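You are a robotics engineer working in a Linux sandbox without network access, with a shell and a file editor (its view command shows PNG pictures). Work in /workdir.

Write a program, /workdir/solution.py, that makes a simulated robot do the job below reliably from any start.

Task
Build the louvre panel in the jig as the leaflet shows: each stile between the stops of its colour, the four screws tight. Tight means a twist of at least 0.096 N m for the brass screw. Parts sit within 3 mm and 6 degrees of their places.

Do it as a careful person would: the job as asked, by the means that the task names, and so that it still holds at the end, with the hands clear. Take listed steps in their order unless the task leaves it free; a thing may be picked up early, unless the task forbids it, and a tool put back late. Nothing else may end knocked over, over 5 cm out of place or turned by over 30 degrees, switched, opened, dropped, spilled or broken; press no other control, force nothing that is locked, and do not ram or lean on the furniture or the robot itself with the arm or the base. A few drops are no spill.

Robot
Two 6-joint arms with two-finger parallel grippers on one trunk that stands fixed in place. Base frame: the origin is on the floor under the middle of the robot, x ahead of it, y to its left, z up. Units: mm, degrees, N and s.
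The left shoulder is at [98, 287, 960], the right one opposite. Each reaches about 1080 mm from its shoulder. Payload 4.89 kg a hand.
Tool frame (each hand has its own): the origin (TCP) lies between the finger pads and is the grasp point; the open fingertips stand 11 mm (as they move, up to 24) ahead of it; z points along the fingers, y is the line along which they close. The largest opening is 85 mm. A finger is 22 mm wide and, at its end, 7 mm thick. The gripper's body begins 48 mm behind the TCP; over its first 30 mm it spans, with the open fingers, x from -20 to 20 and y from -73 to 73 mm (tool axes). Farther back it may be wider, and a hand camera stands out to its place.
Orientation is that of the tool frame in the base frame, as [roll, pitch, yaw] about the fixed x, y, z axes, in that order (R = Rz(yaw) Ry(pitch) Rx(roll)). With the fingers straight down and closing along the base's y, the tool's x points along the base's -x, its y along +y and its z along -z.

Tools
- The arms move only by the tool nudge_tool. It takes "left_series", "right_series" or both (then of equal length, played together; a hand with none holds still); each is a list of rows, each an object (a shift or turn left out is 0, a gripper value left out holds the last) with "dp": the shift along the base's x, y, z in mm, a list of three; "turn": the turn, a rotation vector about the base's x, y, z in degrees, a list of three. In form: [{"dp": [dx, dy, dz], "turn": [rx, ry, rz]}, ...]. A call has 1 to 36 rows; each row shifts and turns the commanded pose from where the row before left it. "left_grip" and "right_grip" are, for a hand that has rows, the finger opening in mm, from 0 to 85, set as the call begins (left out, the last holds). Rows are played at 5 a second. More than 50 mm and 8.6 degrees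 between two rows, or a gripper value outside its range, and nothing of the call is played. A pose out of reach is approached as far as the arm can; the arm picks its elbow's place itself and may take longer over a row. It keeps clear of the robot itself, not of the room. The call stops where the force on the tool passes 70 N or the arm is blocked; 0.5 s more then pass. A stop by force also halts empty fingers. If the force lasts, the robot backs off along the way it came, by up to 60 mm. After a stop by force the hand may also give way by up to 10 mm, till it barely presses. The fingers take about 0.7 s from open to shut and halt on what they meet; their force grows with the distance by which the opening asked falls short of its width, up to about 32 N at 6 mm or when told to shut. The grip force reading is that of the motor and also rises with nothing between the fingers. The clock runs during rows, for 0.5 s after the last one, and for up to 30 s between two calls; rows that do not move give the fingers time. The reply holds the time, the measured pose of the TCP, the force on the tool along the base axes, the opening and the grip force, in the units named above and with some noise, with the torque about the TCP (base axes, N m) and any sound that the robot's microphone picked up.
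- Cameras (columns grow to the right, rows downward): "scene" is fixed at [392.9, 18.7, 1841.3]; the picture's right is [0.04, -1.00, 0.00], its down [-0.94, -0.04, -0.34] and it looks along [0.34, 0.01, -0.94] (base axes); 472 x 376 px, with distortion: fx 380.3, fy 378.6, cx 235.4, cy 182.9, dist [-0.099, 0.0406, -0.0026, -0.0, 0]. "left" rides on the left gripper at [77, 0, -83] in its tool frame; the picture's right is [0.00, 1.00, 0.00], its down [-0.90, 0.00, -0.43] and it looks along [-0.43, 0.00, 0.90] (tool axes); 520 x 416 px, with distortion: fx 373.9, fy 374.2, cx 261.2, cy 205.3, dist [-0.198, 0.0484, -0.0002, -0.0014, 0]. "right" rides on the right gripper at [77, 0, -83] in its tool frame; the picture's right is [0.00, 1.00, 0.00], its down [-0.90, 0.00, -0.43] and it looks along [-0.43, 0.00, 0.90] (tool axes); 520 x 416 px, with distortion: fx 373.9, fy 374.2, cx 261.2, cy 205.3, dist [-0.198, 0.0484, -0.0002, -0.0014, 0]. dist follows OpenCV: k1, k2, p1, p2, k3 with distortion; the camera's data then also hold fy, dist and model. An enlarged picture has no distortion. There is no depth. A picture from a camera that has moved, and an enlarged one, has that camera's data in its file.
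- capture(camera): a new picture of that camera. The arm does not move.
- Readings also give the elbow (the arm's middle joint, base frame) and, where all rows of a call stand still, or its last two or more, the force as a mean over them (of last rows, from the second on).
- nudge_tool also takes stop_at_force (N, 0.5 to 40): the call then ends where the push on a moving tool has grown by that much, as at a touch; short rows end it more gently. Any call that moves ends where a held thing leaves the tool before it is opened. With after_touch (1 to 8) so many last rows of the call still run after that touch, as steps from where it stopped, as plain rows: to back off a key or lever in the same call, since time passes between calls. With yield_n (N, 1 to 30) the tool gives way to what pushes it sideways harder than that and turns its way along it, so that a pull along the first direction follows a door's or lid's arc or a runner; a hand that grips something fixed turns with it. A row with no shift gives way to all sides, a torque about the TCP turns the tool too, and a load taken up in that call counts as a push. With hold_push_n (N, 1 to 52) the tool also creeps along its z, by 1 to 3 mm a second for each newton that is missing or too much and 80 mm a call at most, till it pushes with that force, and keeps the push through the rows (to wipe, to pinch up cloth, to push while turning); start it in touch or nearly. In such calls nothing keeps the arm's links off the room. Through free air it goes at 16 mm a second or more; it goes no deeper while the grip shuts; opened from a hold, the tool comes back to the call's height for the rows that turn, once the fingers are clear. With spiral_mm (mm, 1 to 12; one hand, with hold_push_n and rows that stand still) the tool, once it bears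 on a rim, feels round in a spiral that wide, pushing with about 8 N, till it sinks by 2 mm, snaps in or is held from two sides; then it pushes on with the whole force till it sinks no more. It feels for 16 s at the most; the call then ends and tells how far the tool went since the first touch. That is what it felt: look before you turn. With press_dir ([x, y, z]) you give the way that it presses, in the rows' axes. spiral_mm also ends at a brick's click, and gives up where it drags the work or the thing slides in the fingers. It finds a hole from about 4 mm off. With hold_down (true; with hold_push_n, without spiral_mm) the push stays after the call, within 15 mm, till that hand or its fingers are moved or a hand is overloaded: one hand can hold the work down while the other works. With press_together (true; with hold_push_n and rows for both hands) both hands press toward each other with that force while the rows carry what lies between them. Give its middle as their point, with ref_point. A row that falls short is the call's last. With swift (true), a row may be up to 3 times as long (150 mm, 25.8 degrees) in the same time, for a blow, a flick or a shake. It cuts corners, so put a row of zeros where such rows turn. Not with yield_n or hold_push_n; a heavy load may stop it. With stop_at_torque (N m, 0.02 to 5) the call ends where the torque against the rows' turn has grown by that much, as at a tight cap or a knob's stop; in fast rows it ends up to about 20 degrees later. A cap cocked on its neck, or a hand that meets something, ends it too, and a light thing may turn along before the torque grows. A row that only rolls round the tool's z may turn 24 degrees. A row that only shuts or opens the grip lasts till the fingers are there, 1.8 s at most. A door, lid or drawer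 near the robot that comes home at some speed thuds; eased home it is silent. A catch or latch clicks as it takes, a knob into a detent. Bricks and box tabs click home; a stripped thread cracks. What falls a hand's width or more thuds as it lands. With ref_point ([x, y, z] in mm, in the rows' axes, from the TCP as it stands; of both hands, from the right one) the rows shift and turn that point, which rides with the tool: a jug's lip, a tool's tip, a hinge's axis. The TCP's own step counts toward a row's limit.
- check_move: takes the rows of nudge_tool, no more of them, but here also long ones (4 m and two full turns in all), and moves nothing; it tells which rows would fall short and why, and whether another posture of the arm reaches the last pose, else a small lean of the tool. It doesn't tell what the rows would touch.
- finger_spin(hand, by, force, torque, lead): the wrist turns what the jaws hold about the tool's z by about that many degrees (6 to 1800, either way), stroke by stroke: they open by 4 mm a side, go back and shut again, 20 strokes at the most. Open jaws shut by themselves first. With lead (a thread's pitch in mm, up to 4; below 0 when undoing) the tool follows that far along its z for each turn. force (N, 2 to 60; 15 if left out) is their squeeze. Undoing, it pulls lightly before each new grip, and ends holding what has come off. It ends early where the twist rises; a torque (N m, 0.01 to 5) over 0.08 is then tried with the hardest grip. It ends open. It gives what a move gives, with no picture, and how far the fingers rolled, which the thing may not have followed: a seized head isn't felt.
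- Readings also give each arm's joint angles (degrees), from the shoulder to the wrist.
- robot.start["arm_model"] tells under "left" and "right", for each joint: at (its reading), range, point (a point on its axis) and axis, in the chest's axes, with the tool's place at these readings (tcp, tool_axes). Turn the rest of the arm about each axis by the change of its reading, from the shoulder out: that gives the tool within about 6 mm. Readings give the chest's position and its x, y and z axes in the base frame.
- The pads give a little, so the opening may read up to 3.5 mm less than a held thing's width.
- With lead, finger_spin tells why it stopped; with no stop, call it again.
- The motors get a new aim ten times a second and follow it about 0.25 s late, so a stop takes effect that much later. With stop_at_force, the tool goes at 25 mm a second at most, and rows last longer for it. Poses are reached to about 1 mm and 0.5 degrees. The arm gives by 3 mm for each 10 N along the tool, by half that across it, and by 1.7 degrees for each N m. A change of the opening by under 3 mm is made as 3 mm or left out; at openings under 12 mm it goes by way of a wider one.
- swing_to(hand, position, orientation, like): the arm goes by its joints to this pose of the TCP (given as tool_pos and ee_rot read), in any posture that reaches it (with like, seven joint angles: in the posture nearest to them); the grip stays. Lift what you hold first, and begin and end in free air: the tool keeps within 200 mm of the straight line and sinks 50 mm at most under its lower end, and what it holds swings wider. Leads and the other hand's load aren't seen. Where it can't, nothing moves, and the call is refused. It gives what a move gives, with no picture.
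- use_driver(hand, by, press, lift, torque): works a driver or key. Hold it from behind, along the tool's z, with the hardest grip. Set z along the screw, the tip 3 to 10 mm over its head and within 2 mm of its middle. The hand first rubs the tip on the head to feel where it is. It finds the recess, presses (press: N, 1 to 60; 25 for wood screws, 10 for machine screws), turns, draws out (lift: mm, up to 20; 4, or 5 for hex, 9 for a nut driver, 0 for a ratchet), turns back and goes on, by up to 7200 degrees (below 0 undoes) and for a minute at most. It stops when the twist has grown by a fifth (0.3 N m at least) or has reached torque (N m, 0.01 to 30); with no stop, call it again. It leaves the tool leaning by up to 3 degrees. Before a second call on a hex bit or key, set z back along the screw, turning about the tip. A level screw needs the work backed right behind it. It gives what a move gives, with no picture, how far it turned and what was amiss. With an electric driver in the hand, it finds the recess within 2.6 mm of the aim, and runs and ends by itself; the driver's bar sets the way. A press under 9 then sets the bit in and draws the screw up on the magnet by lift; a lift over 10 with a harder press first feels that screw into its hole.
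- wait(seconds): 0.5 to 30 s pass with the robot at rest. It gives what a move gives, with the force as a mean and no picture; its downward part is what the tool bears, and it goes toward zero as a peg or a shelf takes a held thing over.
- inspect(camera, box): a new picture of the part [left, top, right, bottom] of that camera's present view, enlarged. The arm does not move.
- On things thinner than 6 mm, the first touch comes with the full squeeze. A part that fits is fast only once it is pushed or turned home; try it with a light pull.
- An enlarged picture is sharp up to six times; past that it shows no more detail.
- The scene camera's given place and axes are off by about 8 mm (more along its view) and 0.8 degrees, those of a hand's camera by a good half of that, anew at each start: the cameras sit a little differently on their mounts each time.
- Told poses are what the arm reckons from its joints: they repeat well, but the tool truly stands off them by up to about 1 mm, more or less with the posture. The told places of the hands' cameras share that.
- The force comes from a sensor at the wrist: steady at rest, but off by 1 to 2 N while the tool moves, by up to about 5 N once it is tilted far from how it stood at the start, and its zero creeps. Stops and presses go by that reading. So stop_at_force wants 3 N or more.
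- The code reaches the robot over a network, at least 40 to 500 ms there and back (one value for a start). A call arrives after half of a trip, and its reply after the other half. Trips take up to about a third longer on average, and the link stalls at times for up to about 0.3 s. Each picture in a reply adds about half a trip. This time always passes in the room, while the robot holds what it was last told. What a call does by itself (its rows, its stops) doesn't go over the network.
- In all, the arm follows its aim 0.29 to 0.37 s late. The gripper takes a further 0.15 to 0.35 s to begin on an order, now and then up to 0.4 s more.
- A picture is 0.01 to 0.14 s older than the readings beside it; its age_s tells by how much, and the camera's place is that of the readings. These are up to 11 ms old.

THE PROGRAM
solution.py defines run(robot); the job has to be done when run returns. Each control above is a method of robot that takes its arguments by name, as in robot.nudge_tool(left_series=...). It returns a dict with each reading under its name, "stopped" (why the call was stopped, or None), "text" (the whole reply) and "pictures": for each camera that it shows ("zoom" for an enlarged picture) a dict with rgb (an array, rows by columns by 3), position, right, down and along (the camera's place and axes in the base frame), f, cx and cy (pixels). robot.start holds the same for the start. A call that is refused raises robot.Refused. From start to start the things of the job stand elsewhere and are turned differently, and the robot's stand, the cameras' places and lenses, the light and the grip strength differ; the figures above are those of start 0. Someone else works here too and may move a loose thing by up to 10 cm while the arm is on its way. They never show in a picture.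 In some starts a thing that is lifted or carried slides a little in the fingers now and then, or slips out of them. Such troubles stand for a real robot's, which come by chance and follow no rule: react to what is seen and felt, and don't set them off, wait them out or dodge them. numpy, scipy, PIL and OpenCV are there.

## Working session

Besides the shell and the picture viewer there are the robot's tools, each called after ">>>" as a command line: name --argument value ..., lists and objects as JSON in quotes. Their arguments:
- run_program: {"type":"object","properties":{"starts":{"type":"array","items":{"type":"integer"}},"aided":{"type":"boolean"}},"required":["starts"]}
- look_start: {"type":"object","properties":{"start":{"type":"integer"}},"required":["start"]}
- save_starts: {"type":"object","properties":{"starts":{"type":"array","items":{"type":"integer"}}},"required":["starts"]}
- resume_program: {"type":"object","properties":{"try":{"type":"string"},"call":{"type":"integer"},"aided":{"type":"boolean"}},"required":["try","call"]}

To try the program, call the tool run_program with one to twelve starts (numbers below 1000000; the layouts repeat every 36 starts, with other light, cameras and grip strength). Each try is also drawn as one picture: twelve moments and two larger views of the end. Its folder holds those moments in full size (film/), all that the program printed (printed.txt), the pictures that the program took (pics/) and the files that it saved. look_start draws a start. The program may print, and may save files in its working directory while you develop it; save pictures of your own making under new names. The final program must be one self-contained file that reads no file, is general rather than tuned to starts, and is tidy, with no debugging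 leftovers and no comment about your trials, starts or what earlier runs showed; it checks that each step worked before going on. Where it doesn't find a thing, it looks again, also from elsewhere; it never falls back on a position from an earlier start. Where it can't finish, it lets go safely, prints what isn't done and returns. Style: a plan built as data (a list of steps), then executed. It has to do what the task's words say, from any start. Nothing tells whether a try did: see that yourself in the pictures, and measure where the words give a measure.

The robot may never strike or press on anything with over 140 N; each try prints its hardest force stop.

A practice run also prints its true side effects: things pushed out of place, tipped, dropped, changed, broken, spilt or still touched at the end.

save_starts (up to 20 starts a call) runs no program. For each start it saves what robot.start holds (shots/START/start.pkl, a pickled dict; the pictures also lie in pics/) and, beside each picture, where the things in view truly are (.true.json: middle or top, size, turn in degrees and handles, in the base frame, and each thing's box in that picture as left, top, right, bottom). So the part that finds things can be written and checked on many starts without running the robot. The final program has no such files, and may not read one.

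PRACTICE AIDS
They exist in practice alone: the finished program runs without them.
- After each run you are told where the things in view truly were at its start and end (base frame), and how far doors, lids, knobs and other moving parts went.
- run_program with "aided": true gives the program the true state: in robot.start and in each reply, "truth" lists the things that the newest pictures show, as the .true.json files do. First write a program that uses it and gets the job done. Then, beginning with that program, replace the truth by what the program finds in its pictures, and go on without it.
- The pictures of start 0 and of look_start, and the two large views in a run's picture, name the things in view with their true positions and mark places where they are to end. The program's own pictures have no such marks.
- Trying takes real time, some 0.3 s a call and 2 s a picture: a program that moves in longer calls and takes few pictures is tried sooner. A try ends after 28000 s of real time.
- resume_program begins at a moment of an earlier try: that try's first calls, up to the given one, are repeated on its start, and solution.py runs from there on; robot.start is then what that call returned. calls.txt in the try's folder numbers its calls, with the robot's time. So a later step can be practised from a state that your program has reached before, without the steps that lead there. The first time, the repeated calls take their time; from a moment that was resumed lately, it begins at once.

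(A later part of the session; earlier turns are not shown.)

```bash
cd /workdir && cat src/80_driver.py src/90_plan.py
```

```text
# ---------------------------------------------------------------- the electric driver
# It runs while it is pushed onto a screw, until its clutch clicks. The left hand holds it at a slant, to reach the far screws.

AIM_OFFSETS = [(0, 0, 0), (0, 0, 0), (1, 0, 0), (-1, 0, 0), (0, 1, 0), (0, -1, 0)]  # try by try
BLOCK_SLACK = (3, 3, 0, 0, 0, 2)


def driver_seats(shop, name):
    """The driver's poses with its tip on a screw's head."""
    head = apply(shop.world.poses[name], (0, 0, 12))
    return facing(head, head[2] + BIT, range(0, 360, 15))


def pick_driver(shop):
    hand, world = shop.left, shop.world
    if shop.tries or not {"driver", "tool block"} <= set(world.poses):
        shop.survey_supplies()
    if not {"driver", "tool block"} <= set(world.poses):
        raise Trouble("the electric driver and its block are not to be seen")
    T = world.poses["driver"]
    view = hand.look_at(apply(T, (0, 0, -30)), 200, heading("left", T[:3, 3]), 35)
    keep("pre driver", view, T=T)  # dev
    if not world.refit("driver", [view], (4, 4, 0.5, 0.5, 0.5, 4)):
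        raise Trouble("the electric driver is not where it was")
    world.refit("tool block", [view], BLOCK_SLACK)
    shop.driver_yaw = yaw_of(T)
    options = [(abs(lean - 46) / 4 + flip % 180 / 45, 42.0, turn(z=flip) @ shift(z=-24) @ turn(y=-lean) @ FINGERS_DOWN)
               for flip in range(0, 360, 90) for lean in (42, 46, 50, 54)]
    seats = [above(seat, 2) for seat in driver_seats(shop, SCREWS[0])]
    take(hand, "driver", choose_grasp(hand, "driver", options, seats, 50.0), (2, 2, 0.3, 0.3, 0.3, 2), 50.0)
    hand.line(above(hand.aim, 36), 12)


def check_driver(hand):
    across = np.abs(hand.load[1][1, :2])  # the driver is held fast along this direction, and free to swing about it
    check_load(hand, hand.look(), (*(4 - 3 * across), 6, *(1 + 7 * across), 1))


def sight_screw(shop, name):
    """The way from the bit's tip to the screw's head, as the right camera sees the two from two sides."""
    left, world = shop.left, shop.world
    screw, driver = world.poses[name], left.pose @ left.load[1]
    views = [shop.right.look_at(apply(screw, (0, 0, 22)), 200, yaw, 50, (0, -15, 15)) for yaw in (25, 95)]
    [keep("sight", view, T=driver, screw=screw) for view in views]  # dev
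    tip = Fit(TIP, driver @ shift(z=-BIT), views, (4, 4, 3, 1, 1, 0))
    head = Fit(SCREW, screw, views, (2.5, 2.5, 2.5, 1, 1, 0), world.things(skip=(name,)))
    note("sight", tip.share, (inverse(driver) @ tip.pose)[:3, 3], tip.spread, head.share, difference(screw, head.pose)[0])  # dev
    if min(tip.share, head.share) < 0.5:
        raise Trouble("the bit and the screw are not to be seen")
    shop.bit[:2] = apply(inverse(driver), tip.pose[:3, 3] + difference(head.pose, screw)[0])[:2]
    return apply(head.pose, (0, 0, 12)) - tip.pose[:3, 3]


def hold_bead(shop, name):
    """Sets the right hand's shut fingertips on the bead, beside a screw and the driver."""
    hand = shop.right
    x, y, _ = apply(inverse(hand.jig), shop.world.poses[name][:3, 3])
    options = [(abs(apart - 60) / 10 + abs(lean - 40) / 8 + abs(yaw - 90) / 15,
                hand.jig @ flat(90 * np.sign(x), y - apart, 44, yaw) @ turn(z=flip) @ grasp_pose(0, 0, 0, tilt, 0))
               for apart in (50, 80) if y - apart > -128 for lean in (24, 32, 40, 50, 60) for yaw in range(30, 121, 15)
               for flip, tilt in ((0, lean), (180, -lean))]
    costs, poses = (np.array(part) for part in zip(*options))
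    room = hand.room(shift(z=25) @ poses, 0.0)
    costs += hand.price(shift(z=6) @ poses, 0.0, rise=20.0) + np.maximum(22 - room, 0) + NO_WAY * (room < 8)
    note("hold", costs.min(), room[costs.argmin()], poses[costs.argmin()])  # dev
    if costs.min() < NO_WAY:
        hand.travel(above(poses[costs.argmin()], 20), 0.0)
        if not hand.slide((0, 0, -16), 5.0):
            hand.slide((0, 0, -9), 4.0, 1.0)
        hand.line(above(hand.aim, -1))
        note("holding", hand.force, np.r_[difference(poses[costs.argmin()], hand.pose)])  # dev


def withdraw(shop, name, idle):
    """Draws the bit out. It clings to the screw, so the twist is taken off it and the other hand holds the work down."""
    hand = shop.left
    try:
        hold_bead(shop, name)
    finally:
        hand.rest()
        for _ in range(3):
            twist = hand.torque[2] - idle
            note("twist", twist, hand.force, hand.torque, hand.pose)  # dev
            if abs(twist) < 0.08:
                break
            hand.play([moved(hand.aim, dr=(0, 0, np.round(9 * twist) / 2))] * 2)
        hand.line(above(hand.aim, 14), 2)
        hand.line(above(hand.aim, 18), 9)
        hand.aim = hand.pose
        note("out", hand.force, hand.pose, hand.reply["right_ft_force"])  # dev
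    shop.right.line(above(shop.right.aim, 20), 10)
    shop.park(shop.right)


def tighten(shop, name):
    hand, world = shop.left, shop.world
    shop.park(shop.right)
    if hand.held != "driver":
        pick_driver(shop)
    way = best_seat(hand, [above(seat, 2) for seat in driver_seats(shop, name)], 20.0)
    hand.travel(above(driver_seats(shop, name)[way], 22) @ inverse(hand.load[1]))
    check_driver(hand)
    hand.settle(above(driver_seats(shop, name)[way], 16) @ inverse(hand.load[1]))
    goal = moved(hand.pose, sight_screw(shop, name) + AIM_OFFSETS[shop.tries % len(AIM_OFFSETS)])
    hand.line(above(goal, 6), 6)
    hand.settle(above(goal, 6))
    hand.slide((0, 0, -10), 4.0, 1.0)
    idle, height, clicked = hand.torque[2], np.inf, False
    while height - hand.pose[2, 3] > 0.5 and not clicked and abs(hand.torque[2] - idle) < 0.3:
        height = hand.pose[2, 3]
        hand.play([hand.aim] * 15, hold_push_n=10, press_dir=[0, 0, -1])
        clicked = "click" in str(hand.reply.get("heard"))
        note("drive", hand.force, hand.torque - (0, 0, idle), np.r_[difference(goal, hand.pose)], hand.gap)  # dev
    tight = clicked or abs(hand.torque[2] - idle) > 0.15
    sunk = apply(hand.pose @ hand.load[1], (0, 0, -BIT))[2] - 10
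    world.poses[name][2, 3] = np.clip(sunk, DRIVEN, STARTED)
    note("SUNK", name, tight, sunk)  # dev
    withdraw(shop, name, idle)
    if not tight or sunk > DRIVEN + 3:
        raise Trouble("the screw has not been driven home")


def put_driver_back(shop):
    hand, world = shop.left, shop.world
    if hand.held != "driver":
        return
    if shop.tries > 1:
        spot = apply(world.poses["tool block"], (0, 0, 70))
        if not world.refit("tool block", [hand.look_at(spot, 280, heading("left", spot), 45)], BLOCK_SLACK):
            raise Trouble("the tool block is not where it was")
    dx, dy = SEARCH[shop.tries % len(SEARCH)]
    socket = apply(world.poses["tool block"], (HOLDER + 3 * dx, 3 * dy, 6.5))
    home = flat(*socket, shop.driver_yaw) @ shift(*-shop.bit)
    hand.travel(above(home, 85) @ inverse(hand.load[1]))
    check_driver(hand)
    goal = home @ inverse(hand.load[1])
    hand.settle(above(goal, 74))
    if not hand.slide((0, 0, -20), 5.0, 1.0):
        hand.slide((0, 0, -56), 5.0, 2.0)
    short = hand.pose[2, 3] - goal[2, 3]
    note("BACK", hand.force, hand.torque, shop.bit, np.r_[difference(goal, hand.pose)])  # dev
    if short > 6:
        hand.line(above(hand.aim, 85 - short), 10)
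        raise Trouble("the driver does not go into its place")
    leave(hand, 70.0)


# ---------------------------------------------------------------- the plan

def park_hands(shop):
    shop.park(shop.left)
    shop.park(shop.right)


PLAN = [
    ("find the jig", Shop.set_up),
    ("find the slats, screws and tools", Shop.survey_supplies),
    ("clear the jig", clear_jig),
    ("lay the red stile", fit_woodwork, "red stile", stile_seats, -1),
    ("lay the blue stile", fit_woodwork, "blue stile", stile_seats, 1),
    ("fit the left rail", fit_woodwork, "rail 1", rail_seats, 1),
    ("fit the right rail", fit_woodwork, "rail 2", rail_seats, -1),
    *((f"slide in {name}", fit_slat, name, y, 15 if y > -80 else 9) for name, y in zip(SLATS, range(80, -81, -32))),
    ("lay the far bead", fit_woodwork, "bead 1", bead_seats, 1),
    ("lay the near bead", fit_woodwork, "bead 2", bead_seats, -1),
    *((f"stand {name} in its hole", fit_screw, name, *corner) for name, corner in zip(SCREWS, itertools.product((1, -1), (-1, 1)))),
    *((f"tighten {name}", tighten, name) for name in SCREWS),
    ("put the driver back", put_driver_back),
    ("clear the hands", park_hands),
]
TRIES = 8


def back_off(shop):
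    """After a trouble: checks what the hands hold, and raises those that are close to something."""
    for hand in (shop.left, shop.right):
        hand.rest()
        hand.aim = hand.pose
        if not hand.held and hand.room([hand.pose], 85.0)[0] < 10:
            hand.line(moved(hand.aim, 45 * way_out(hand.aim)), 15, stop_at_force=15)


def attempt(shop, title, action, *details):
    """Does a step, trying again after a trouble. Tells whether it is done."""
    shop.world.snags.clear()
    for shop.tries in range(TRIES):
        try:
            if shop.tries:
                back_off(shop)
            action(shop, *details)
            return True
        except (Trouble, shop.robot.Refused) as trouble:
            print(f"{title}: {trouble}")
            note("TROUBLE", title, trouble, shop.left.reply["stopped"], shop.right.reply["stopped"])  # dev
    return False


def let_go(shop):
    """Lowers what the hands still hold until it rests on something, and releases it."""
    for hand in (shop.left, shop.right):
        if hand.held == "driver":
            put_driver_back(shop)
        elif hand.held:
            hand.slide((0, 0, BENCH - hand.pose[2, 3]), 4.0)
            leave(hand)
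    park_hands(shop)


def run(robot):
    shop = Shop(robot)
    for number, step in enumerate(PLAN):
        if not attempt(shop, *step):
            attempt(shop, "let go", let_go)
            print("Not done: " + "; ".join(title for title, *_ in PLAN[number:]))
            return
    print("The panel is built.")
```

```bash
cd /workdir && cat src/70_screws.py; cat w.sh l.sh; ls runs/053_start155 | head -20
```

```text
# ---------------------------------------------------------------- screws
# The left hand stands each screw in its hole, holding it by the head.

SCREWS = [f"screw {k}" for k in range(1, 5)]
BEAD_TOP = PLATE + 44
STARTED, DRIVEN = BEAD_TOP + 3, BEAD_TOP - 8  # the height of a screw's middle, stood in its hole and tight
LYING_SLACK = (0, 1.5, 1.5, 5, 0, 0)
SCREW_SPOTS = [(120, 230), (150, 420), (-40, 260), (-40, 450), (220, 120), (0, 0), (-60, -200)]  # where to look for loose ones


def head_grasp(lean):
    """The tool's pose in a standing screw's frame, with the head just inside the pads' ends."""
    return shift(z=10) @ turn(y=-lean) @ FINGERS_DOWN @ shift(-3, 0, 4.5 - fingertip(9))


def lying_grasp(yaw, tilt, aside=0):
    """(cost, width, grasp) for a lying screw, with the pads' lowest corner on the bench.

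    At yaw 0 or 180 the pads meet the sides of the head, at 90 or 270 the screw's two ends; else they turn it as they close."""
    askew = abs((yaw + 90) % 180 - 90)
    x, height, width = (9.9, 4.65, 9.0) if askew < 8 else (0.0, 3.4, 18.0 if askew < 28 else 24.0)
    sin, cos = abs(np.sin(np.radians(tilt))), np.cos(np.radians(tilt))
    inset = np.clip(0.35 * height / max(sin, 0.01), height / (sin + cos), 11)
    depth = (height - inset * sin) / cos
    anchor = turn(y=-83) @ shift(x, 0, height - 3.4) @ turn(z=yaw) @ shift(-aside * np.sign(tilt)) @ turn(y=-tilt)
    grasp = anchor @ FINGERS_DOWN @ shift(np.sign(tilt) * (inset - 11), 0, depth - fingertip(width))
    return abs(tilt) / 10 + aside + np.interp(askew, (0, 5, 45, 70, 90), (0, 1, 5, 10, 3)), width, grasp


def facing(point, z, turns):
    """Upright poses over a point, turned by these angles from the left arm's heading."""
    return [flat(*point[:2], z, heading("left", point) + yaw) for yaw in turns]


def look_down_at(shop, point, far):
    """A close view of a point on top of something, from wherever the left hand has a free sight of it."""
    turns = (0, -20, 20, -40, 40, -70, 70, -110, 110, -150, 150)
    return shop.left.look_at(point, far, heading("left", point), 10, turns, patch=[edge[0] for edge in circle(0, 0, 3, 7)])


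def standing_screws(shop):
    world = shop.world
    if "screw block" not in world.poses:
        return []
    view = shop.left.look_at(apply(world.poses["screw block"], (0, 0, 15)), 220, tilt=20)
    keep("block", view)  # dev
    if not world.refit("screw block", [view], (4, 4, 0, 0, 0, 2)):
        raise Trouble("the screw block is not where it was")
    fits = [Fit(SCREW, world.poses["screw block"] @ shift(x, 0, 16), [view], (1.5, 1.5, 0, 1, 1, 0), world.things())
            for x in (-75, -25, 25, 75)]
    note("standing", np.array([fit.share for fit in fits]))  # dev
    return [facing(fit.pose[:3, 3], BENCH + 16, [0])[0] for fit in fits if fit.share > 0.6]


def lying_fits(shop, view, centre, reach, count):
    """Fits of what looks like a screw lying round a point, on the bench or on top of something; the best first."""
    kind, things = KINDS["screw"], shop.world.on_bench()
    tall = [(shop.world.shapes[name], T) for name, T in shop.world.poses.items() if name in ("leaflet", "comb", *SLATS, *SCREWS)]
    guesses = kind.guesses([view], centre, (reach, reach), count, tall, Relief(things, centre, reach))
    return sorted((kind.fit(T, [view], things) for score, T in guesses if score > 0.2), key=lambda fit: -fit.share - fit.support)


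def screw_lying_near(shop, point):
    """The pose of the screw that lies within a few cm of a point, from close by; None if there is none."""
    view = look_down_at(shop, point, 170)
    keep("lying", view)  # dev
    fits = lying_fits(shop, view, point, 36, 3)
    note("lying", *[np.r_[fit.share, fit.pose[:3, 3].round()] for fit in fits])  # dev
    return fits[0].pose if fits and fits[0].share + fits[0].support > 1.25 else None


def likely_places(shop, name):
    """Yields points where a loose screw may lie: where it was last, then what overviews of the bench show."""
    checked = [np.r_[T[:2, 3], BENCH + 3] for T in [shop.world.lost.get(name)] if T is not None]
    yield from checked
    for x, y in [*(apply(inverse(shop.right.jig), point)[:2] for point in checked), *SCREW_SPOTS]:
        with contextlib.suppress(NoWay):
            view, = shop.overview(shop.left, [(x, y)], 300)
            fits = lying_fits(shop, view, shop.spot(x, y), 220, 10)
            note("loose", *[np.r_[fit.share, fit.support, fit.pose[:3, 3].round()] for fit in fits[:5]])  # dev
            points = [fit.pose[:3, 3] for fit in fits if fit.share + fit.support > 1.0]
            for point in [p for p in points if all(np.linalg.norm(p - q) > 15 for q in checked)][:4]:
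                checked.append(point)
                yield point


def lying_screw(shop, name):
    for point in likely_places(shop, name):
        with contextlib.suppress(NoWay):
            T = screw_lying_near(shop, point)
            if T is not None:
                return T
    raise Trouble("no screw is to be seen")


def screw_rests(shop):
    """Poses for a screw on the free bench and what speaks against each, the best first: they let it be taken by its head."""
    spots = np.array([shop.spot(x, y, BENCH - PLATE) for x in range(-120, 181, 20) for y in range(190, 581, 30)])
    room = gaps_to(spots[:, None], np.zeros(1), shop.world.things(skip=("bench",)))
    spots, room = spots[room > 20], room[room > 20]
    rests = np.array([flat(*spot, yaw) @ KINDS["screw"].rest for spot in spots for yaw in range(0, 360, 15)])
    slanting, steep = (np.minimum(shop.left.price(rests @ lying_grasp(0, tilt)[2], 19.0, ("bench",), 30.0), 20).reshape(len(spots), -1)
                       for tilt in (-60, 0))
    costs = slanting + (np.roll(slanting, 1, 1) + np.roll(slanting, -1, 1)) / 4
    costs = (costs + 0.3 * steep.mean(1)[:, None] + 0.1 * np.maximum(50 - room, 0)[:, None]).ravel()
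    return rests[np.argsort(costs)], np.sort(costs)


def sweep_screw(shop, name):
    """Sweeps a screw that lies too awkwardly for any grip into the open, with the shut fingertips. Tells where it should lie."""
    hand, world = shop.left, shop.world
    spot = np.r_[world.poses[name][:2, 3], BENCH]
    tools = np.array([turn(z=heading("left", spot) + yaw) @ turn(y=-lean) @ turn(z=spin) @ FINGERS_DOWN @ shift(z=-fingertip(0))
                      for yaw in (-50, 0, 50) for lean in (8, 20, 32, 44) for spin in range(0, 360, 30)])
    tools[:, 2, 3] -= spread_out(tools, np.array([*itertools.product((-11, 11), (-7, 7), [fingertip(0)])]))[:, :, 2].min(1)
    options = []
    for yaw, aside in itertools.product(range(0, 360, 15), (0, -6, 6)):
        way, middle = turn(z=yaw)[:3, 0], spot + aside * turn(z=yaw)[:3, 1]
        room = gaps_to((spot + 40 * way)[None, None], np.zeros(1), world.things(skip=("bench", name)))[0]
        if room > 10:
            costs = np.max([hand.price(shift(*middle + far * way) @ tools, 0.0, ("bench", name), 25.0) for far in range(-26, 27, 13)], 0)
            costs += way @ unit(spot - shoulder("left")) * 4 + max(30 - room, 0) / 3 + abs(aside) * (0.2 + np.abs(tools[:, :3, 0] @ way))
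            starts = shift(*middle - 26 * way) @ tools
            costs += world.qualms(starts) + spread_out(tools, np.array([(0, 0, fingertip(0))]))[:, 0, 2] / 2
            options.append((costs.min(), starts[costs.argmin()], way))
    cost, start, way = min(options, key=lambda option: option[0], default=(NO_WAY, None, None))
    note("SWEEP", cost, start, way)  # dev
    if cost > 0.9 * NO_WAY:
        raise Trouble("the screw lies where the fingers cannot get at it")
    hand.travel(above(start, 25), 0.0)
    if not hand.slide((0, 0, -21), 5.0):
        hand.slide((0, 0, -7), 3.0, 1.0)
    if hand.slide(52 * way + (0, 0, 1), 8.0, 2.0) or hand.pose[2, 3] > start[2, 3] + 3:
        world.snags.append(start)
    hand.line(above(hand.aim, 25), 8)
    world.lost[name] = shift(*30 * way) @ world.poses.pop(name)
    return world.lost[name][:3, 3]


def lay_handy(shop, name):
    """Lays a screw that cannot be taken by its head where it can, or at least nearer to that. Tells where it lies."""
    hand, (rests, costs) = shop.left, screw_rests(shop)
    if hand.held != name:
        square = [lying_grasp(yaw, tilt) for yaw in range(0, 360, 90) for tilt in range(-60, 45, 4)]
        anyhow = [lying_grasp(yaw, tilt, aside) for yaw in range(0, 360, 5) for tilt in range(-60, 45, 4) for aside in (0, 3.5)]
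        choice = (choose_grasp(hand, name, square, rests[costs < costs[0] + 8][:12], 30.0, limit=14)
                  or choose_grasp(hand, name, anyhow, (), 30.0, limit=20))
        if choice is None:
            return sweep_screw(shop, name)
        take(hand, name, choice, LYING_SLACK, 30.0, touch=True)
    set_down(hand, rests[np.argsort(costs + hand.price(rests @ inverse(hand.load[1]), hand.gap + 6, ("bench",)))])
    shop.world.lost[name] = shop.world.poses.pop(name)
    return shop.world.lost[name][:3, 3]


def held_by_head(hand):
    return hand.load[1][2, 2] < -0.75 and 7 < hand.gap < 11


def pick_screw(shop, name, seats):
    hand, world = shop.left, shop.world
    for other in set(SCREWS) - shop.seated:
        world.drop(other)
    if shop.tries or not {"comb", "screw block"} <= set(world.poses):
        shop.survey_supplies()
    if (shop.block_in_use or shop.tries) and (name not in world.lost or shop.tries > 2):
        standing = standing_screws(shop)
        shop.block_in_use = len(standing) > 0
        options = [(abs(lean - 15) / 8 + abs(yaw) / 30, 9.0, turn(z=yaw) @ head_grasp(lean))
                   for lean in (0, 10, 16, 22, 28, 33, 37) for yaw in (0, -25, 25, -50, 50, -75, 75)]
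        for T in standing:
            world.put(name, SCREW, T)
            choice = choose_grasp(hand, name, options, seats, 30.0)
            if choice is not None:
                return take(hand, name, choice, (2, 2, 0, 1, 1, 0), 30.0)
        world.drop(name)
    T = lying_screw(shop, name)
    options = [((60 - tilt) / 4, *lying_grasp(0, -tilt)[1:]) for tilt in (60, 56, 52, 48)]
    for _ in range(5):
        world.put(name, SCREW, T)
        choice = choose_grasp(hand, name, options, seats, 30.0)
        if choice is not None:
            return take(hand, name, choice, LYING_SLACK, 30.0, touch=True)
        T = screw_lying_near(shop, lay_handy(shop, name))
        if T is None:
            break
    raise Trouble("the screw does not lie where it can be taken")


def find_hole(view, place):
    """The middle of the screw hole near its place, or None if it does not show."""
    keep("hole", view)  # dev
    spots = place + np.dstack([*np.mgrid[-7:7.1:0.5, -7:7.1:0.5], np.zeros((29, 29))])
    light = cv2.GaussianBlur(view.sample(view.project(spots)).sum(2), (0, 0), 3)
    fit = Fit(HOLE, shift(*spots.reshape(-1, 3)[light.argmin()]), [view], (1, 1, 0, 0, 0, 0))
    note("hole", fit.share, light.min() / np.median(light), fit.pose[:3, 3] - place)  # dev
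    return fit.pose[:3, 3] if fit.share > 0.6 and light.min() < 0.55 * np.median(light) else None


def stands_in_hole(shop, name, view, hole):
    """Whether a screw shows standing in a hole, by its outline and its colour. If so, it counts as seated."""
    fit = Fit(SCREW, facing(hole, STARTED, [0])[0], [view], (1.5, 1.5, 1, 2, 2, 0), shop.world.things(skip=(name,)))
    points = [*itertools.product((-2.5, 0, 2.5), (-2.5, 0, 2.5), [10]), *itertools.product([0], [0], (0, 2, 4, 6))]
    r, g, b = view.sample(view.project(apply(fit.pose, points))[None])[0].T + 8
    brass = np.mean((r * b < 0.76 * g * g) & (r > 1.05 * g))
    note("STANDS", name, fit.share, brass, fit.pose[:3, 3] - (*hole[:2], STARTED), tilt_of(fit.pose))  # dev
    if fit.share < 0.25 or brass < 0.35 or fit.pose[2, 3] > STARTED + 4 or np.linalg.norm(fit.pose[:2, 3] - hole[:2]) > 3.5:
        return False
    shop.world.put(name, SCREW, facing(fit.pose[:3, 3], STARTED, [0])[0])
    shop.seated.add(name)
    return True


def straighten_bead(shop, side):
    """Pushes a bead that has swung inboard back against the jig's outer stops, with the right hand's shut fingertips."""
    hand, leans = shop.right, np.array([0, 6, 12, 16])
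    shop.park(shop.left)
    poses = np.array([hand.jig @ shift(48 * side, 0, 37.5 + 0.2 * lean) @ turn(0.5 * lean, -0.87 * lean) @ turn(z=90)
                      @ FINGERS_DOWN @ shift(z=-fingertip(0)) for lean in leans])
    start = poses[np.argmin(leans / 3 + hand.price(shift(21 * side, 0, 12) @ poses, 0.0))]
    hand.travel(above(start, 25), 0.0)
    hand.settle(above(start, 25))
    if not hand.slide((0, 0, -25), 3.0, 2.0):
        hand.slide((21 * side, 0, 0), 4.0, 1.0)
        note("straightened", hand.force, np.r_[difference(start, hand.pose)])  # dev
        hand.line(moved(hand.aim, (-4 * side, 0, 0)), 4)
    hand.line(above(hand.aim, 25), 12)
    shop.park(hand)


def fit_screw(shop, name, side, end):
    hand = shop.left
    shop.park(shop.right)
    if hand.held and not held_by_head(hand):
        lay_handy(shop, name)
    place = apply(hand.jig, (95 * side, HOLE_X * end, 44))
    view = look_down_at(shop, place, 160)
    if shop.tries and not hand.held and stands_in_hole(shop, name, view, place):
        return
    hole = find_hole(view, place)
    if hole is None or abs(hole[0] - place[0]) > 2.2:
        straighten_bead(shop, side)
        hole = None
    if not hand.held:
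        pick_screw(shop, name, facing(place, STARTED, range(-45, 46, 15)))
    if hole is None:
        hole = find_hole(look_down_at(shop, place, 160), place)
    if hole is None:
        raise Trouble("the screw hole is not to be seen")
    seats = facing(hole, STARTED, range(-45, 46, 15))
    seat = seats[best_seat(hand, [above(seat, 1) for seat in seats], 30.0)]
    hover = above(seat, 21) @ inverse(hand.load[1])
    beside = moved(hover, shop.spot(104 * side, 150, 52) - place)  # the way along the bead keeps the screw off the open slats
    if hand.room([beside], load=hand.load)[0] > 14:
        hand.travel(beside)
    hand.travel(hover)
    for dx, dy in [*SEARCH, (1, 1), (-1, -1), (1, -1), (-1, 1)]:
        view = hand.look()
        check_load(hand, view, (0.5, 0.4, 0.8, 3, 6, 0))
        seen = find_hole(view, hole)  # seen in one picture, the hole and the screw share most of the camera's error
        goal = moved(seat @ shift(dx, dy), 0 if seen is None else 0.7 * (seen - hole)) @ inverse(hand.load[1])
        hand.settle(above(goal, 14))
        hand.slide((0, 0, -15), 3.5, 1.0)
        short = hand.pose[2, 3] - goal[2, 3]
        note("screw down", dx, dy, hand.force, np.r_[difference(goal, hand.pose)])  # dev
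        if short < 3.5:
            break
        hand.line(above(hand.aim, 21 - short), 6)
    else:
        raise Trouble("the screw does not enter its hole")
    leave(hand, 30.0)
    shop.world.lost[name] = shop.world.poses.pop(name)
    view = hand.look()
    keep("stood", view)  # dev
    if not stands_in_hole(shop, name, view, hole):
        raise Trouble("the screw does not stand in its hole")
#!/bin/sh
# w.sh RUN FROM TO [pattern] [width]: log lines between two call numbers
sed 's/  */ /g;s/\[ /[/g' /workdir/runs/$1*/printed.txt | awk -F'[][ ]' -v a=$2 -v b=$3 '/^\[/ && $2>=a && $2<=b' | grep -E "${4:-.}" | cut -c1-${5:-170}
#!/bin/sh
# l.sh RUN PATTERN [width]: filtered log
for d in $(ls -d /workdir/runs/$1*); do echo "== $(basename $d)"; sed 's/  */ /g;s/\[ /[/g' $d/printed.txt | grep -E "$2" | cut -c1-${3:-140}; done
calls.txt
ck_01.pkl
ck_02.pkl
ck_03.pkl
ck_04.pkl
ck_05.pkl
ck_06.pkl
ck_07.pkl
ck_08.pkl
ck_09.pkl
ck_10.pkl
ck_11.pkl
ck_12.pkl
ck_13.pkl
ck_14.pkl
ck_15.pkl
ck_16.pkl
ck_17.pkl
ck_18.pkl
ck_19.pkl
```

```bash
cd /workdir && grep -n -E '^(82[3-9]|83[5-8])\b' runs/053_start155/calls.txt | cut -c1-250; tail -5 runs/053_start155/replies.txt | cut -c1-400
```

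```text
823:823 1496.4 s nudge_tool
824:824 1497.4 s wait
825:825 1497.5 s capture
826:826 1499.3 s nudge_tool
827:827 1502.7 s nudge_tool
828:828 1504.0 s nudge_tool
829:829 1504.1 s capture
835:835 1510.5 s nudge_tool
836:836 1511.5 s nudge_tool
837:837 1512.4 s nudge_tool
838:838 1515.7 s nudge_tool
[888] {'left_series': 3} | clock: 1617.7 ; left_tool_pos: [792.6, 482.0, 1016.7] ; left_ee_rot: [179.7, 47.6, -84.2] ; left_ft_force: [2.4, 0.1, -4.0] ; left_torque: [0.09, 0.18, 0.29] ; left_finger_gap: 42.0 ; left_gripper_force: 43.7 ; left_joint angles: [-1.4, 39.4, 0.0, 65.3, 99.5, 137.4, 96.8] ; left_elbow: [329.7, 420.0, 1288.0] ; right_tool_pos: [520.2, -400.1, 1080.2] ; right_ee_rot: [-179
[889] {'left_series': 1} | clock: 1618.7 ; left_tool_pos: [792.5, 482.1, 1018.0] ; left_ee_rot: [179.7, 47.6, -84.2] ; left_ft_force: [1.9, -0.4, -4.3] ; left_torque: [0.17, 0.13, 0.25] ; left_finger_gap: 42.0 ; left_gripper_force: 43.6 ; left_joint angles: [-1.4, 39.4, 0.0, 65.2, 99.4, 137.4, 96.8] ; left_elbow: [330.0, 420.0, 1289.0] ; right_tool_pos: [520.2, -400.1, 1080.2] ; right_ee_rot: [-17
[890] {'left_series': 1} | clock: 1619.8 ; left_tool_pos: [792.8, 482.1, 1017.0] ; left_ee_rot: [179.8, 47.6, -83.7] ; left_ft_force: [2.4, 0.3, -4.4] ; left_torque: [0.12, 0.19, 0.3] ; left_finger_gap: 42.0 ; left_gripper_force: 44.3 ; left_joint angles: [-1.4, 39.6, 0.0, 64.8, 98.8, 137.3, 97.4] ; left_elbow: [331.0, 420.1, 1288.0] ; right_tool_pos: [520.2, -400.1, 1080.1] ; right_ee_rot: [-179.
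[891] {'left_series': 20, 'stop_at_force': 5.0} | clock: 1623.0 ; left_tool_pos: [792.5, 481.6, 1007.4] ; left_ee_rot: [179.8, 47.6, -83.6] ; left_ft_force: [2.0, -0.4, -3.1] ; left_torque: [0.14, 0.1, 0.24] ; left_finger_gap: 42.0 ; left_gripper_force: 43.1 ; left_joint angles: [-1.4, 39.9, 0.0, 65.7, 99.9, 137.3, 97.5] ; left_elbow: [332.9, 420.0, 1285.9] ; right_tool_pos: [520.1, -400.1, 1080.2
[892] {'left_series': 3} | clock: 1624.3 ; left_tool_pos: [792.5, 482.1, 1028.8] ; left_ee_rot: [179.8, 47.6, -83.7] ; left_ft_force: [2.2, -0.1, -4.8] ; left_torque: [0.2, 0.18, 0.25] ; left_finger_gap: 42.0 ; left_gripper_force: 43.3 ; left_joint angles: [-1.4, 39.2, 0.0, 63.8, 97.2, 137.3, 97.5] ; left_elbow: [327.8, 420.0, 1289.9] ; right_tool_pos: [520.2, -400.1, 1080.2] ; right_ee_rot: [-179
```

```bash
cd /workdir && grep -E '^\[(827|838|852|877)\]' runs/053_start155/replies.txt | sed 's/right_[a-z_ ]*: [^;]*;//g;s/left_joint[^;]*;//;s/left_elbow[^;]*;//;s/chest[^;]*;//g' | cut -c1-700; ./w.sh 053_start155 820 830 . 200; ls runs/053_start155 | grep -E '^v0(8|7[0-4])' ; ls runs/053_start155/pics | tail -5; cat devlib.py
```

```text
[827] {'left_series': 20, 'stop_at_force': 5.0} | clock: 1502.7 ; left_tool_pos: [792.1, 480.7, 1007.3] ; left_ee_rot: [-180.0, 47.4, -83.8] ; left_ft_force: [2.1, 0.2, -3.5] ; left_torque: [0.12, 0.15, 0.25] ; left_finger_gap: 42.0 ; left_gripper_force: 43.5 ;           left joints allow a turn about the tool's z of: [270.0, -70.0] ;   stopped in row 14 (left hand): the force on the tool changed by as much as was asked; the commanded pose now lies on the row's line, as far along as the tool got
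[838] {'left_series': 20, 'stop_at_force': 5.0} | clock: 1515.7 ; left_tool_pos: [790.0, 479.0, 1007.2] ; left_ee_rot: [-179.9, 48.4, -83.6] ; left_ft_force: [2.9, 0.0, -3.4] ; left_torque: [0.1, 0.2, 0.34] ; left_finger_gap: 42.0 ; left_gripper_force: 44.1 ;           left joints allow a turn about the tool's z of: [270.0, -70.0] ;   stopped in row 14 (left hand): the force on the tool changed by as much as was asked; the commanded pose now lies on the row's line, as far along as the tool got
[852] {'left_series': 20, 'stop_at_force': 5.0} | clock: 1542.8 ; left_tool_pos: [794.3, 480.2, 1001.7] ; left_ee_rot: [179.6, 46.5, -84.3] ; left_ft_force: [2.3, -1.2, -3.9] ; left_torque: [-0.09, 0.19, 0.28] ; left_finger_gap: 42.0 ; left_gripper_force: 43.6 ;           left joints allow a turn about the tool's z of: [270.0, -70.0] ;   stopped in row 19 (left hand): the force on the tool changed by as much as was asked; the commanded pose now lies on the row's line, as far along as the tool got
[877] {'left_series': 28, 'stop_at_force': 5.0} | clock: 1595.2 ; left_tool_pos: [792.1, 477.7, 996.7] ; left_ee_rot: [-179.9, 47.1, -84.1] ; left_ft_force: [1.7, -1.6, -4.4] ; left_torque: [-0.22, 0.13, 0.24] ; left_finger_gap: 42.0 ; left_gripper_force: 43.3 ;           left joints allow a turn about the tool's z of: [270.0, -70.0] ;   stopped in row 3 (left hand): the force on the tool changed by as much as was asked; the commanded pose now lies on the row's line, as far along as the tool got
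[822 1492] DONE 22 tighten screw 4 tries 0 cpu 56.11
[825 1497] load 42.00 1.00 1.00 [-0.47 2.52 1.43 -2.71 -0.35 0.03]
[827 1503] BACK [2.1 0.2 -3.5] [0.12 0.15 0.25] [0.56 -3.5 -220. ] [-0.34 0.65 64.13 -0.33 0.02 0.12]
[829 1504] TROUBLE put the driver back the driver does not go into its place None None
v0700_load_driver_92.pkl
v0709_sight_93.pkl
v0709_sight_94.pkl
v0735_load_driver_95.pkl
v0744_sight_96.pkl
v0744_sight_97.pkl
v0805_sight_102.pkl
v0805_sight_103.pkl
v0825_load_driver_104.pkl
v0834_load_driver_105.pkl
v0848_load_driver_106.pkl
v0862_load_driver_107.pkl
v0874_load_driver_108.pkl
v0887_load_driver_109.pkl
947_left.png
950_left.json
950_left.png
956_scene.json
956_scene.png


import pickle,time,traceback,os
np.set_printoptions(precision=2,suppress=True,linewidth=200)
CALLS=[0];CLOCK=[0];LOG=[]
class Spy:
    def __init__(s,r): s._r=r;s.start=r.start;s.Refused=r.Refused;s.truth=r.start.get('truth')
    def __getattr__(s,n):
        f=getattr(s._r,n)
        def g(**k):
            r=f(**k);CALLS[0]+=1;CLOCK[0]=r.get('clock',CLOCK[0])
            if r.get('truth'): s.truth=r['truth']
            if n=='nudge_tool': open('replies.txt','a').write('[%d] %s | %s\n'%(CALLS[0],{a:(len(b) if 'series' in a else b) for a,b in k.items()},str(r.get('text')).replace('\n',' ; ')))
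            for key in r:
                if 'sound' in key or 'heard' in key: note('SOUND',r[key])
            if r.get('stopped') and 'stop_at_force' not in k: note('STOP',n,r['stopped'])
            return r
        return g
SPY=[]
def note(*a):
    if a[0]=='TROUBLE': SPY[0].capture(camera='scene')
    print('[%d %.0f]'%(CALLS[0],CLOCK[0]),*[pp(x) for x in a])
def pp(x):
    if isinstance(x,np.ndarray) and x.shape==(4,4): return '<%s r%s>'%(x[:3,3].round(1),Rotation.from_matrix(x[:3,:3]).as_euler('xyz',degrees=True).round(1))
    if isinstance(x,(float,np.floating)): return '%.2f'%x
    return x
def keep(tag,view,**k):
    v=View.__new__(View);v.__dict__.update(view.__dict__);v.rgb=np.clip(view.rgb,0,255).astype(np.uint8);v.smooth=None
    v.blinds=[(s.__dict__,T) for s,T in view.blinds]
    pickle.dump((v.__dict__,k),open('v%04d_%s_%d.pkl'%(CALLS[0],tag.replace(' ','_'),len(LOG)),'wb'));LOG.append(0)
def named(s):
    for k,v in [*globals().items(),*(('STILE["%s"]'%k,v) for k,v in STILE.items())]:
        if v is s: return k
    return s.__dict__
def unnamed(v):
    if isinstance(v,str): return eval(v)
    s=Shape.__new__(Shape);s.__dict__.update(v);return s
def checkpoint(job,tag):
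    d=dict(calls=CALLS[0],poses=job.world.poses,lost=job.world.lost,shapes={k:named(v) for k,v in job.world.shapes.items()},
        hands={h.side:dict(mount=h.mount,tint=h.tint,aim=h.aim,jig=h.jig,held=h.held,pose=h.pose,gap=h.gap,load=h.load and (named(h.load[0]),h.load[1])) for h in(job.left,job.right)},
        job={k:v for k,v in job.__dict__.items() if k not in('robot','world','left','right')})
    pickle.dump(d,open('ck_%s.pkl'%tag,'wb'))
def restore(job,path):
    d=pickle.load(open(path,'rb'));CALLS[0]=d['calls'];job.world.poses=d['poses'];job.world.lost=d.get('lost',{});job.jig_cleared=True
    for k,v in d['shapes'].items(): job.world.shapes[k]=unnamed(v)
    for h in(job.left,job.right):
        h.__dict__.update(d['hands'][h.side])
        if h.load: h.load=unnamed(h.load[0]),h.load[1]
    job.__dict__.update(d['job'])
def run(robot):
    SPY.append(Spy(robot));shop=Shop(SPY[0]);first=0;t0=time.process_time()
    global LAST
    if RESUMES:
        _,path,first,LAST=min(RESUMES,key=lambda r:abs(r[0]-robot.start['clock']));restore(shop,path);note('resumed',path)
    if RESUME: restore(shop,RESUME[0]);first=RESUME[1]
    try:
        for number,step in list(enumerate(PLAN))[first:LAST]:
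            if number in SKIP: continue
            STEP[0]=number;ok=attempt(shop,*step)
            if not ok:
                note('FAILED',number,step[0])
                if not GO_ON or number<5 or shop.left.held or shop.right.held: break
                shop.world.drop(step[2] if len(step)>2 else '')
            shop.right.rest();checkpoint(shop,'%02d'%(number+1));note('DONE',number,step[0],'tries',shop.tries,'cpu',time.process_time()-t0)
        else: note('ALL DONE')
    except Exception: traceback.print_exc(file=__import__('sys').stdout)
    print(' '*3000)
STEP=[0];DROPS={};RNG=np.random.default_rng(1)
_play=Hand.play
def chaos_play(self,poses,grip=None,**k):
    "dev only: lets the load fall during a travel. DROPS: step -> list of (travel count with load, share of the way)"
    todo=DROPS.get(STEP[0])
    if todo and self.held and not k and sys._getframe(1).f_code.co_name=='travel' and len(poses)>3:
        n,share=todo[0]
        if n>0: todo[0]=(n-1,share)
        else:
            todo.pop(0);c=max(2,int(len(poses)*share));held=self.held
            if c>2: _play(self,poses[:c-2])
            self.held=None;_play(self,poses[c-2:c+1],self.gap+16);note('CHAOS drop',held,self.pose@self.load[1]);_play(self,[self.aim]*2);_play(self,[self.aim]*5,0);self.held=held
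            self.mind_load();return True
    return _play(self,poses,grip,**k)
Hand.play=chaos_play
import sys
RESUMES=();RESUME=None;LAST=99;SKIP=();GO_ON=False
```

```bash
cd /workdir && grep -n -A12 -E '^(DRIVER|TOOL_BLOCK|TIP|HOLDER|BIT)' src/20_shapes.py | head -60; grep -n "SEARCH" src/*.py | head -3; grep -n -A28 "def check_load" src/55_woodwork.py
```

```text
236:TIP = Turned([(0.7, 0), (2.9, 6), (3, 60)], 4.0)  # the driver's bit
237-HOLE = ring(3)  # in a bead
src/55_woodwork.py:173:SEARCH = [(0, 0), (-1, 0), (1, 0), (0, 1), (0, -1), (0, 0), (-2, 0), (2, 0)]  # the shifts tried where a part does not go in
src/55_woodwork.py:325:    for dx, dy in SEARCH:
src/60_slats.py:92:    for dx, dy in SEARCH:
98:def check_load(hand, view, slack):
99-    """Brings the load's pose in the fingers up to date from a view of the hand's own camera."""
100-    shape, held = hand.load
101-    fit = fit_slid(hand, view.tool, [view], slack)
102-    keep("load " + hand.held, view, T=fit.pose)  # dev
103-    note("load", hand.gap, fit.share, fit.support, np.r_[difference(view.tool @ held, fit.pose)])  # dev
104-    if fit.share < 0.5:
105-        raise Trouble(f"the {hand.held} has shifted in the fingers")
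106-    hand.load = shape, inverse(view.tool) @ fit.pose
107-    view.blinds[1] = shape, fit.pose
108-
109-
110-def best_seat(hand, seats, rise=60.0):
111-    """The number of the seat that the hand reaches best with its load."""
112-    prices = hand.price(np.array(seats) @ inverse(hand.load[1]), hand.gap + 4, rise=rise)
113-    if prices.min() >= NO_WAY:
114-        raise Trouble(f"the {hand.held} cannot be brought to its place as it is held")
115-    return prices.argmin()
116-
117-
118-def lower(hand, goal, mouth):
119-    """Lowers the load to the goal's height, most gently between the two heights of mouth. Tells how far short it stays.
120-
121-    A part that is caught at one end turns in the fingers at a light push, so a twist ends the descent too."""
122-    stages = (mouth[0], 6.0, 3.0), (mouth[1], 3.5, 0.5), (5, 6.0, 3.0), (-4, 6.0, 1.0)
123-    idle, before, short = hand.torque, np.inf, hand.pose[2, 3] - goal[2, 3]
124-    while 1.0 < short < before - 1.2 and np.linalg.norm(hand.torque - idle) < 0.25:
125-        height, force, step = next(stage for stage in stages if short > stage[0] + 2)
126-        met = hand.slide((0, 0, height - short), force, step)
```

```bash
cd /workdir && sed -n 190,237p src/20_shapes.py; cat show.py | head -30; grep -n "def " dev.py; ls runs/053_start155/film; ls runs/053_start155/*.png runs/053_start155/*.txt runs/053_start155/*.json 2>/dev/null
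```

```text
def plain_block(length, width, height):
    body = [*around(length, width), (0, height)]
    return Shape(box_edges(*body), [body])


def ring(radius):
    return Shape(circle(0, 0, 0, radius, 12), [[*around(2 * radius, 2 * radius), (-1, -0.5)]])


def driver_shape():
    """The electric driver, upright, with the middle of the cross on its top at the origin."""
    edges = []
    for s in (-1, 1):
        edges += loop([(21 * s, -13, -94), (21 * s, 13, -94), (21 * s, 13, -30), (21 * s, -13, -30)])
        for swap in (slice(None), slice(None, None, -1)):
            strokes = [((1.1 * s, t * 1.1), (1.1 * s, t * 5)) for t in (-1, 1)] + [((5 * s, -1.1), (5 * s, 1.1))]
            edges += [((*a[swap], 0), (*b[swap], 0)) for a, b in strokes]
    boxes = [[(-21, 21), (-21, 21), (-108, 0)], [(-13, 13), (-34, 34), (-146, -108)], [(-3, 3), (-3, 3), (-BIT, -146)]]
    return Rounded(edges, boxes, piece=6.0)


def fingertip(gap):
    """How far the fingertips stand ahead of the TCP at this opening."""
    return np.sqrt(57.15 ** 2 - (gap / 2 - 6.1) ** 2) - 32.75


def gripper_shape(gap):
    """The pads' outline and the boxes of fingers and links, in the tool frame."""
    tip, half = fingertip(gap), gap / 2
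    edges, boxes = [], []
    for s in (-1, 1):
        inner, outer = (half + 0.15) * s, (half + 6.7) * s
        edges += [((-11, inner, tip - 34), (-11, inner, tip - 5)), ((11, outer, tip - 12), (11, outer, tip - 4)),
                  ((10, inner, tip - 3.3), (10, outer, tip - 3.3))]
        boxes += [[(-10.9, 10.9), (inner, outer), (tip - 38, tip - 4.5)],
                  [(-7, 7), (inner, outer), (tip - 38, tip)],
                  [(-7, 7), (inner, (half + 14) * s), (tip - 45, tip - 9)],
                  [(-20, 20), ((half + 1) * s, (half + 17) * s), (tip - 70, tip - 36)],
                  [(-15, 15), (inner, (half + 38) * s), (tip - 70, tip - 38)]]
    return Shape(edges, boxes, piece=4.0)


STILE = {"red": stile_shape(1), "blue": stile_shape(-1)}
RAIL, BEAD, SLAT, JIG = rail_shape(), bead_shape(), slat_shape(), jig_shape()
COMB, DRIVER, SCREW_BLOCK, TOOL_BLOCK = comb_shape(), driver_shape(), plain_block(190, 32, 15), plain_block(190, 70, 70)
SCREW = Turned([(1.8, -12), (2.4, -11), (2.4, 8.1), (4.65, 8.15), (4.65, 10.7), (3.7, 12)], 2.5)
TIP = Turned([(0.7, 0), (2.9, 6), (3, 60)], 4.0)  # the driver's bit
HOLE = ring(3)  # in a bead
from dev import *
fs=sorted(f for a in sys.argv[3:] for f in glob.glob('runs/'+a))
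save([label(kept(f).rgb if f.endswith('pkl') else np.array(Image.open(f).convert('RGB')),os.path.basename(f)[:-4]) for f in fs],int(sys.argv[1]),scale=float(sys.argv[2]))
5:def draw(view,things,scale=1,gamma=1,others=(),im=None):
15:def save(ims,cols,name='/workdir/pics/s.png',scale=1):
23:def label(im,t):
26:def edge_offsets(shape,pairs,width=2.5):
42:def param_fit(build,p0,T0,stations,others=(),iters=4,free=(1,1,1,.01,.01,1),cam=(.5,.5,.5,.08,.08,.08),width=3):
66:def load(run):
69:def mkview(d,mount=np.eye(4),tint=(1,1,1)):
72:def setup(s):
78:def kept(path):
80:    def sh(x):
83:def note(*a): print(*a)
84:def keep(*a,**k): pass
85:def pic(path):
87:def ck(path): return pickle.load(open(glob.glob(path)[0],'rb'))
88:def world_at(path):
96:def note(*a):
98:def views_of(run,ckn,side,a,b,gap=85):
102:def views_of(run,ckn,side,a,b,gap=85):
00_0s.png
01_52s.png
02_106s.png
03_194s.png
04_308s.png
05_483s.png
06_701s.png
07_870s.png
08_1077s.png
09_1403s.png
10_1544s.png
11_1624s.png
runs/053_start155/calls.txt
runs/053_start155/film.png
runs/053_start155/printed.txt
runs/053_start155/replies.txt
```

```bash
cd /workdir && python3 show.py 2 1.5 '053_start155/v0825*' '053_start155/v0834*' '053_start155/v*pre_driver*' '053_start158/v078*'
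```

```text
(no output)
```

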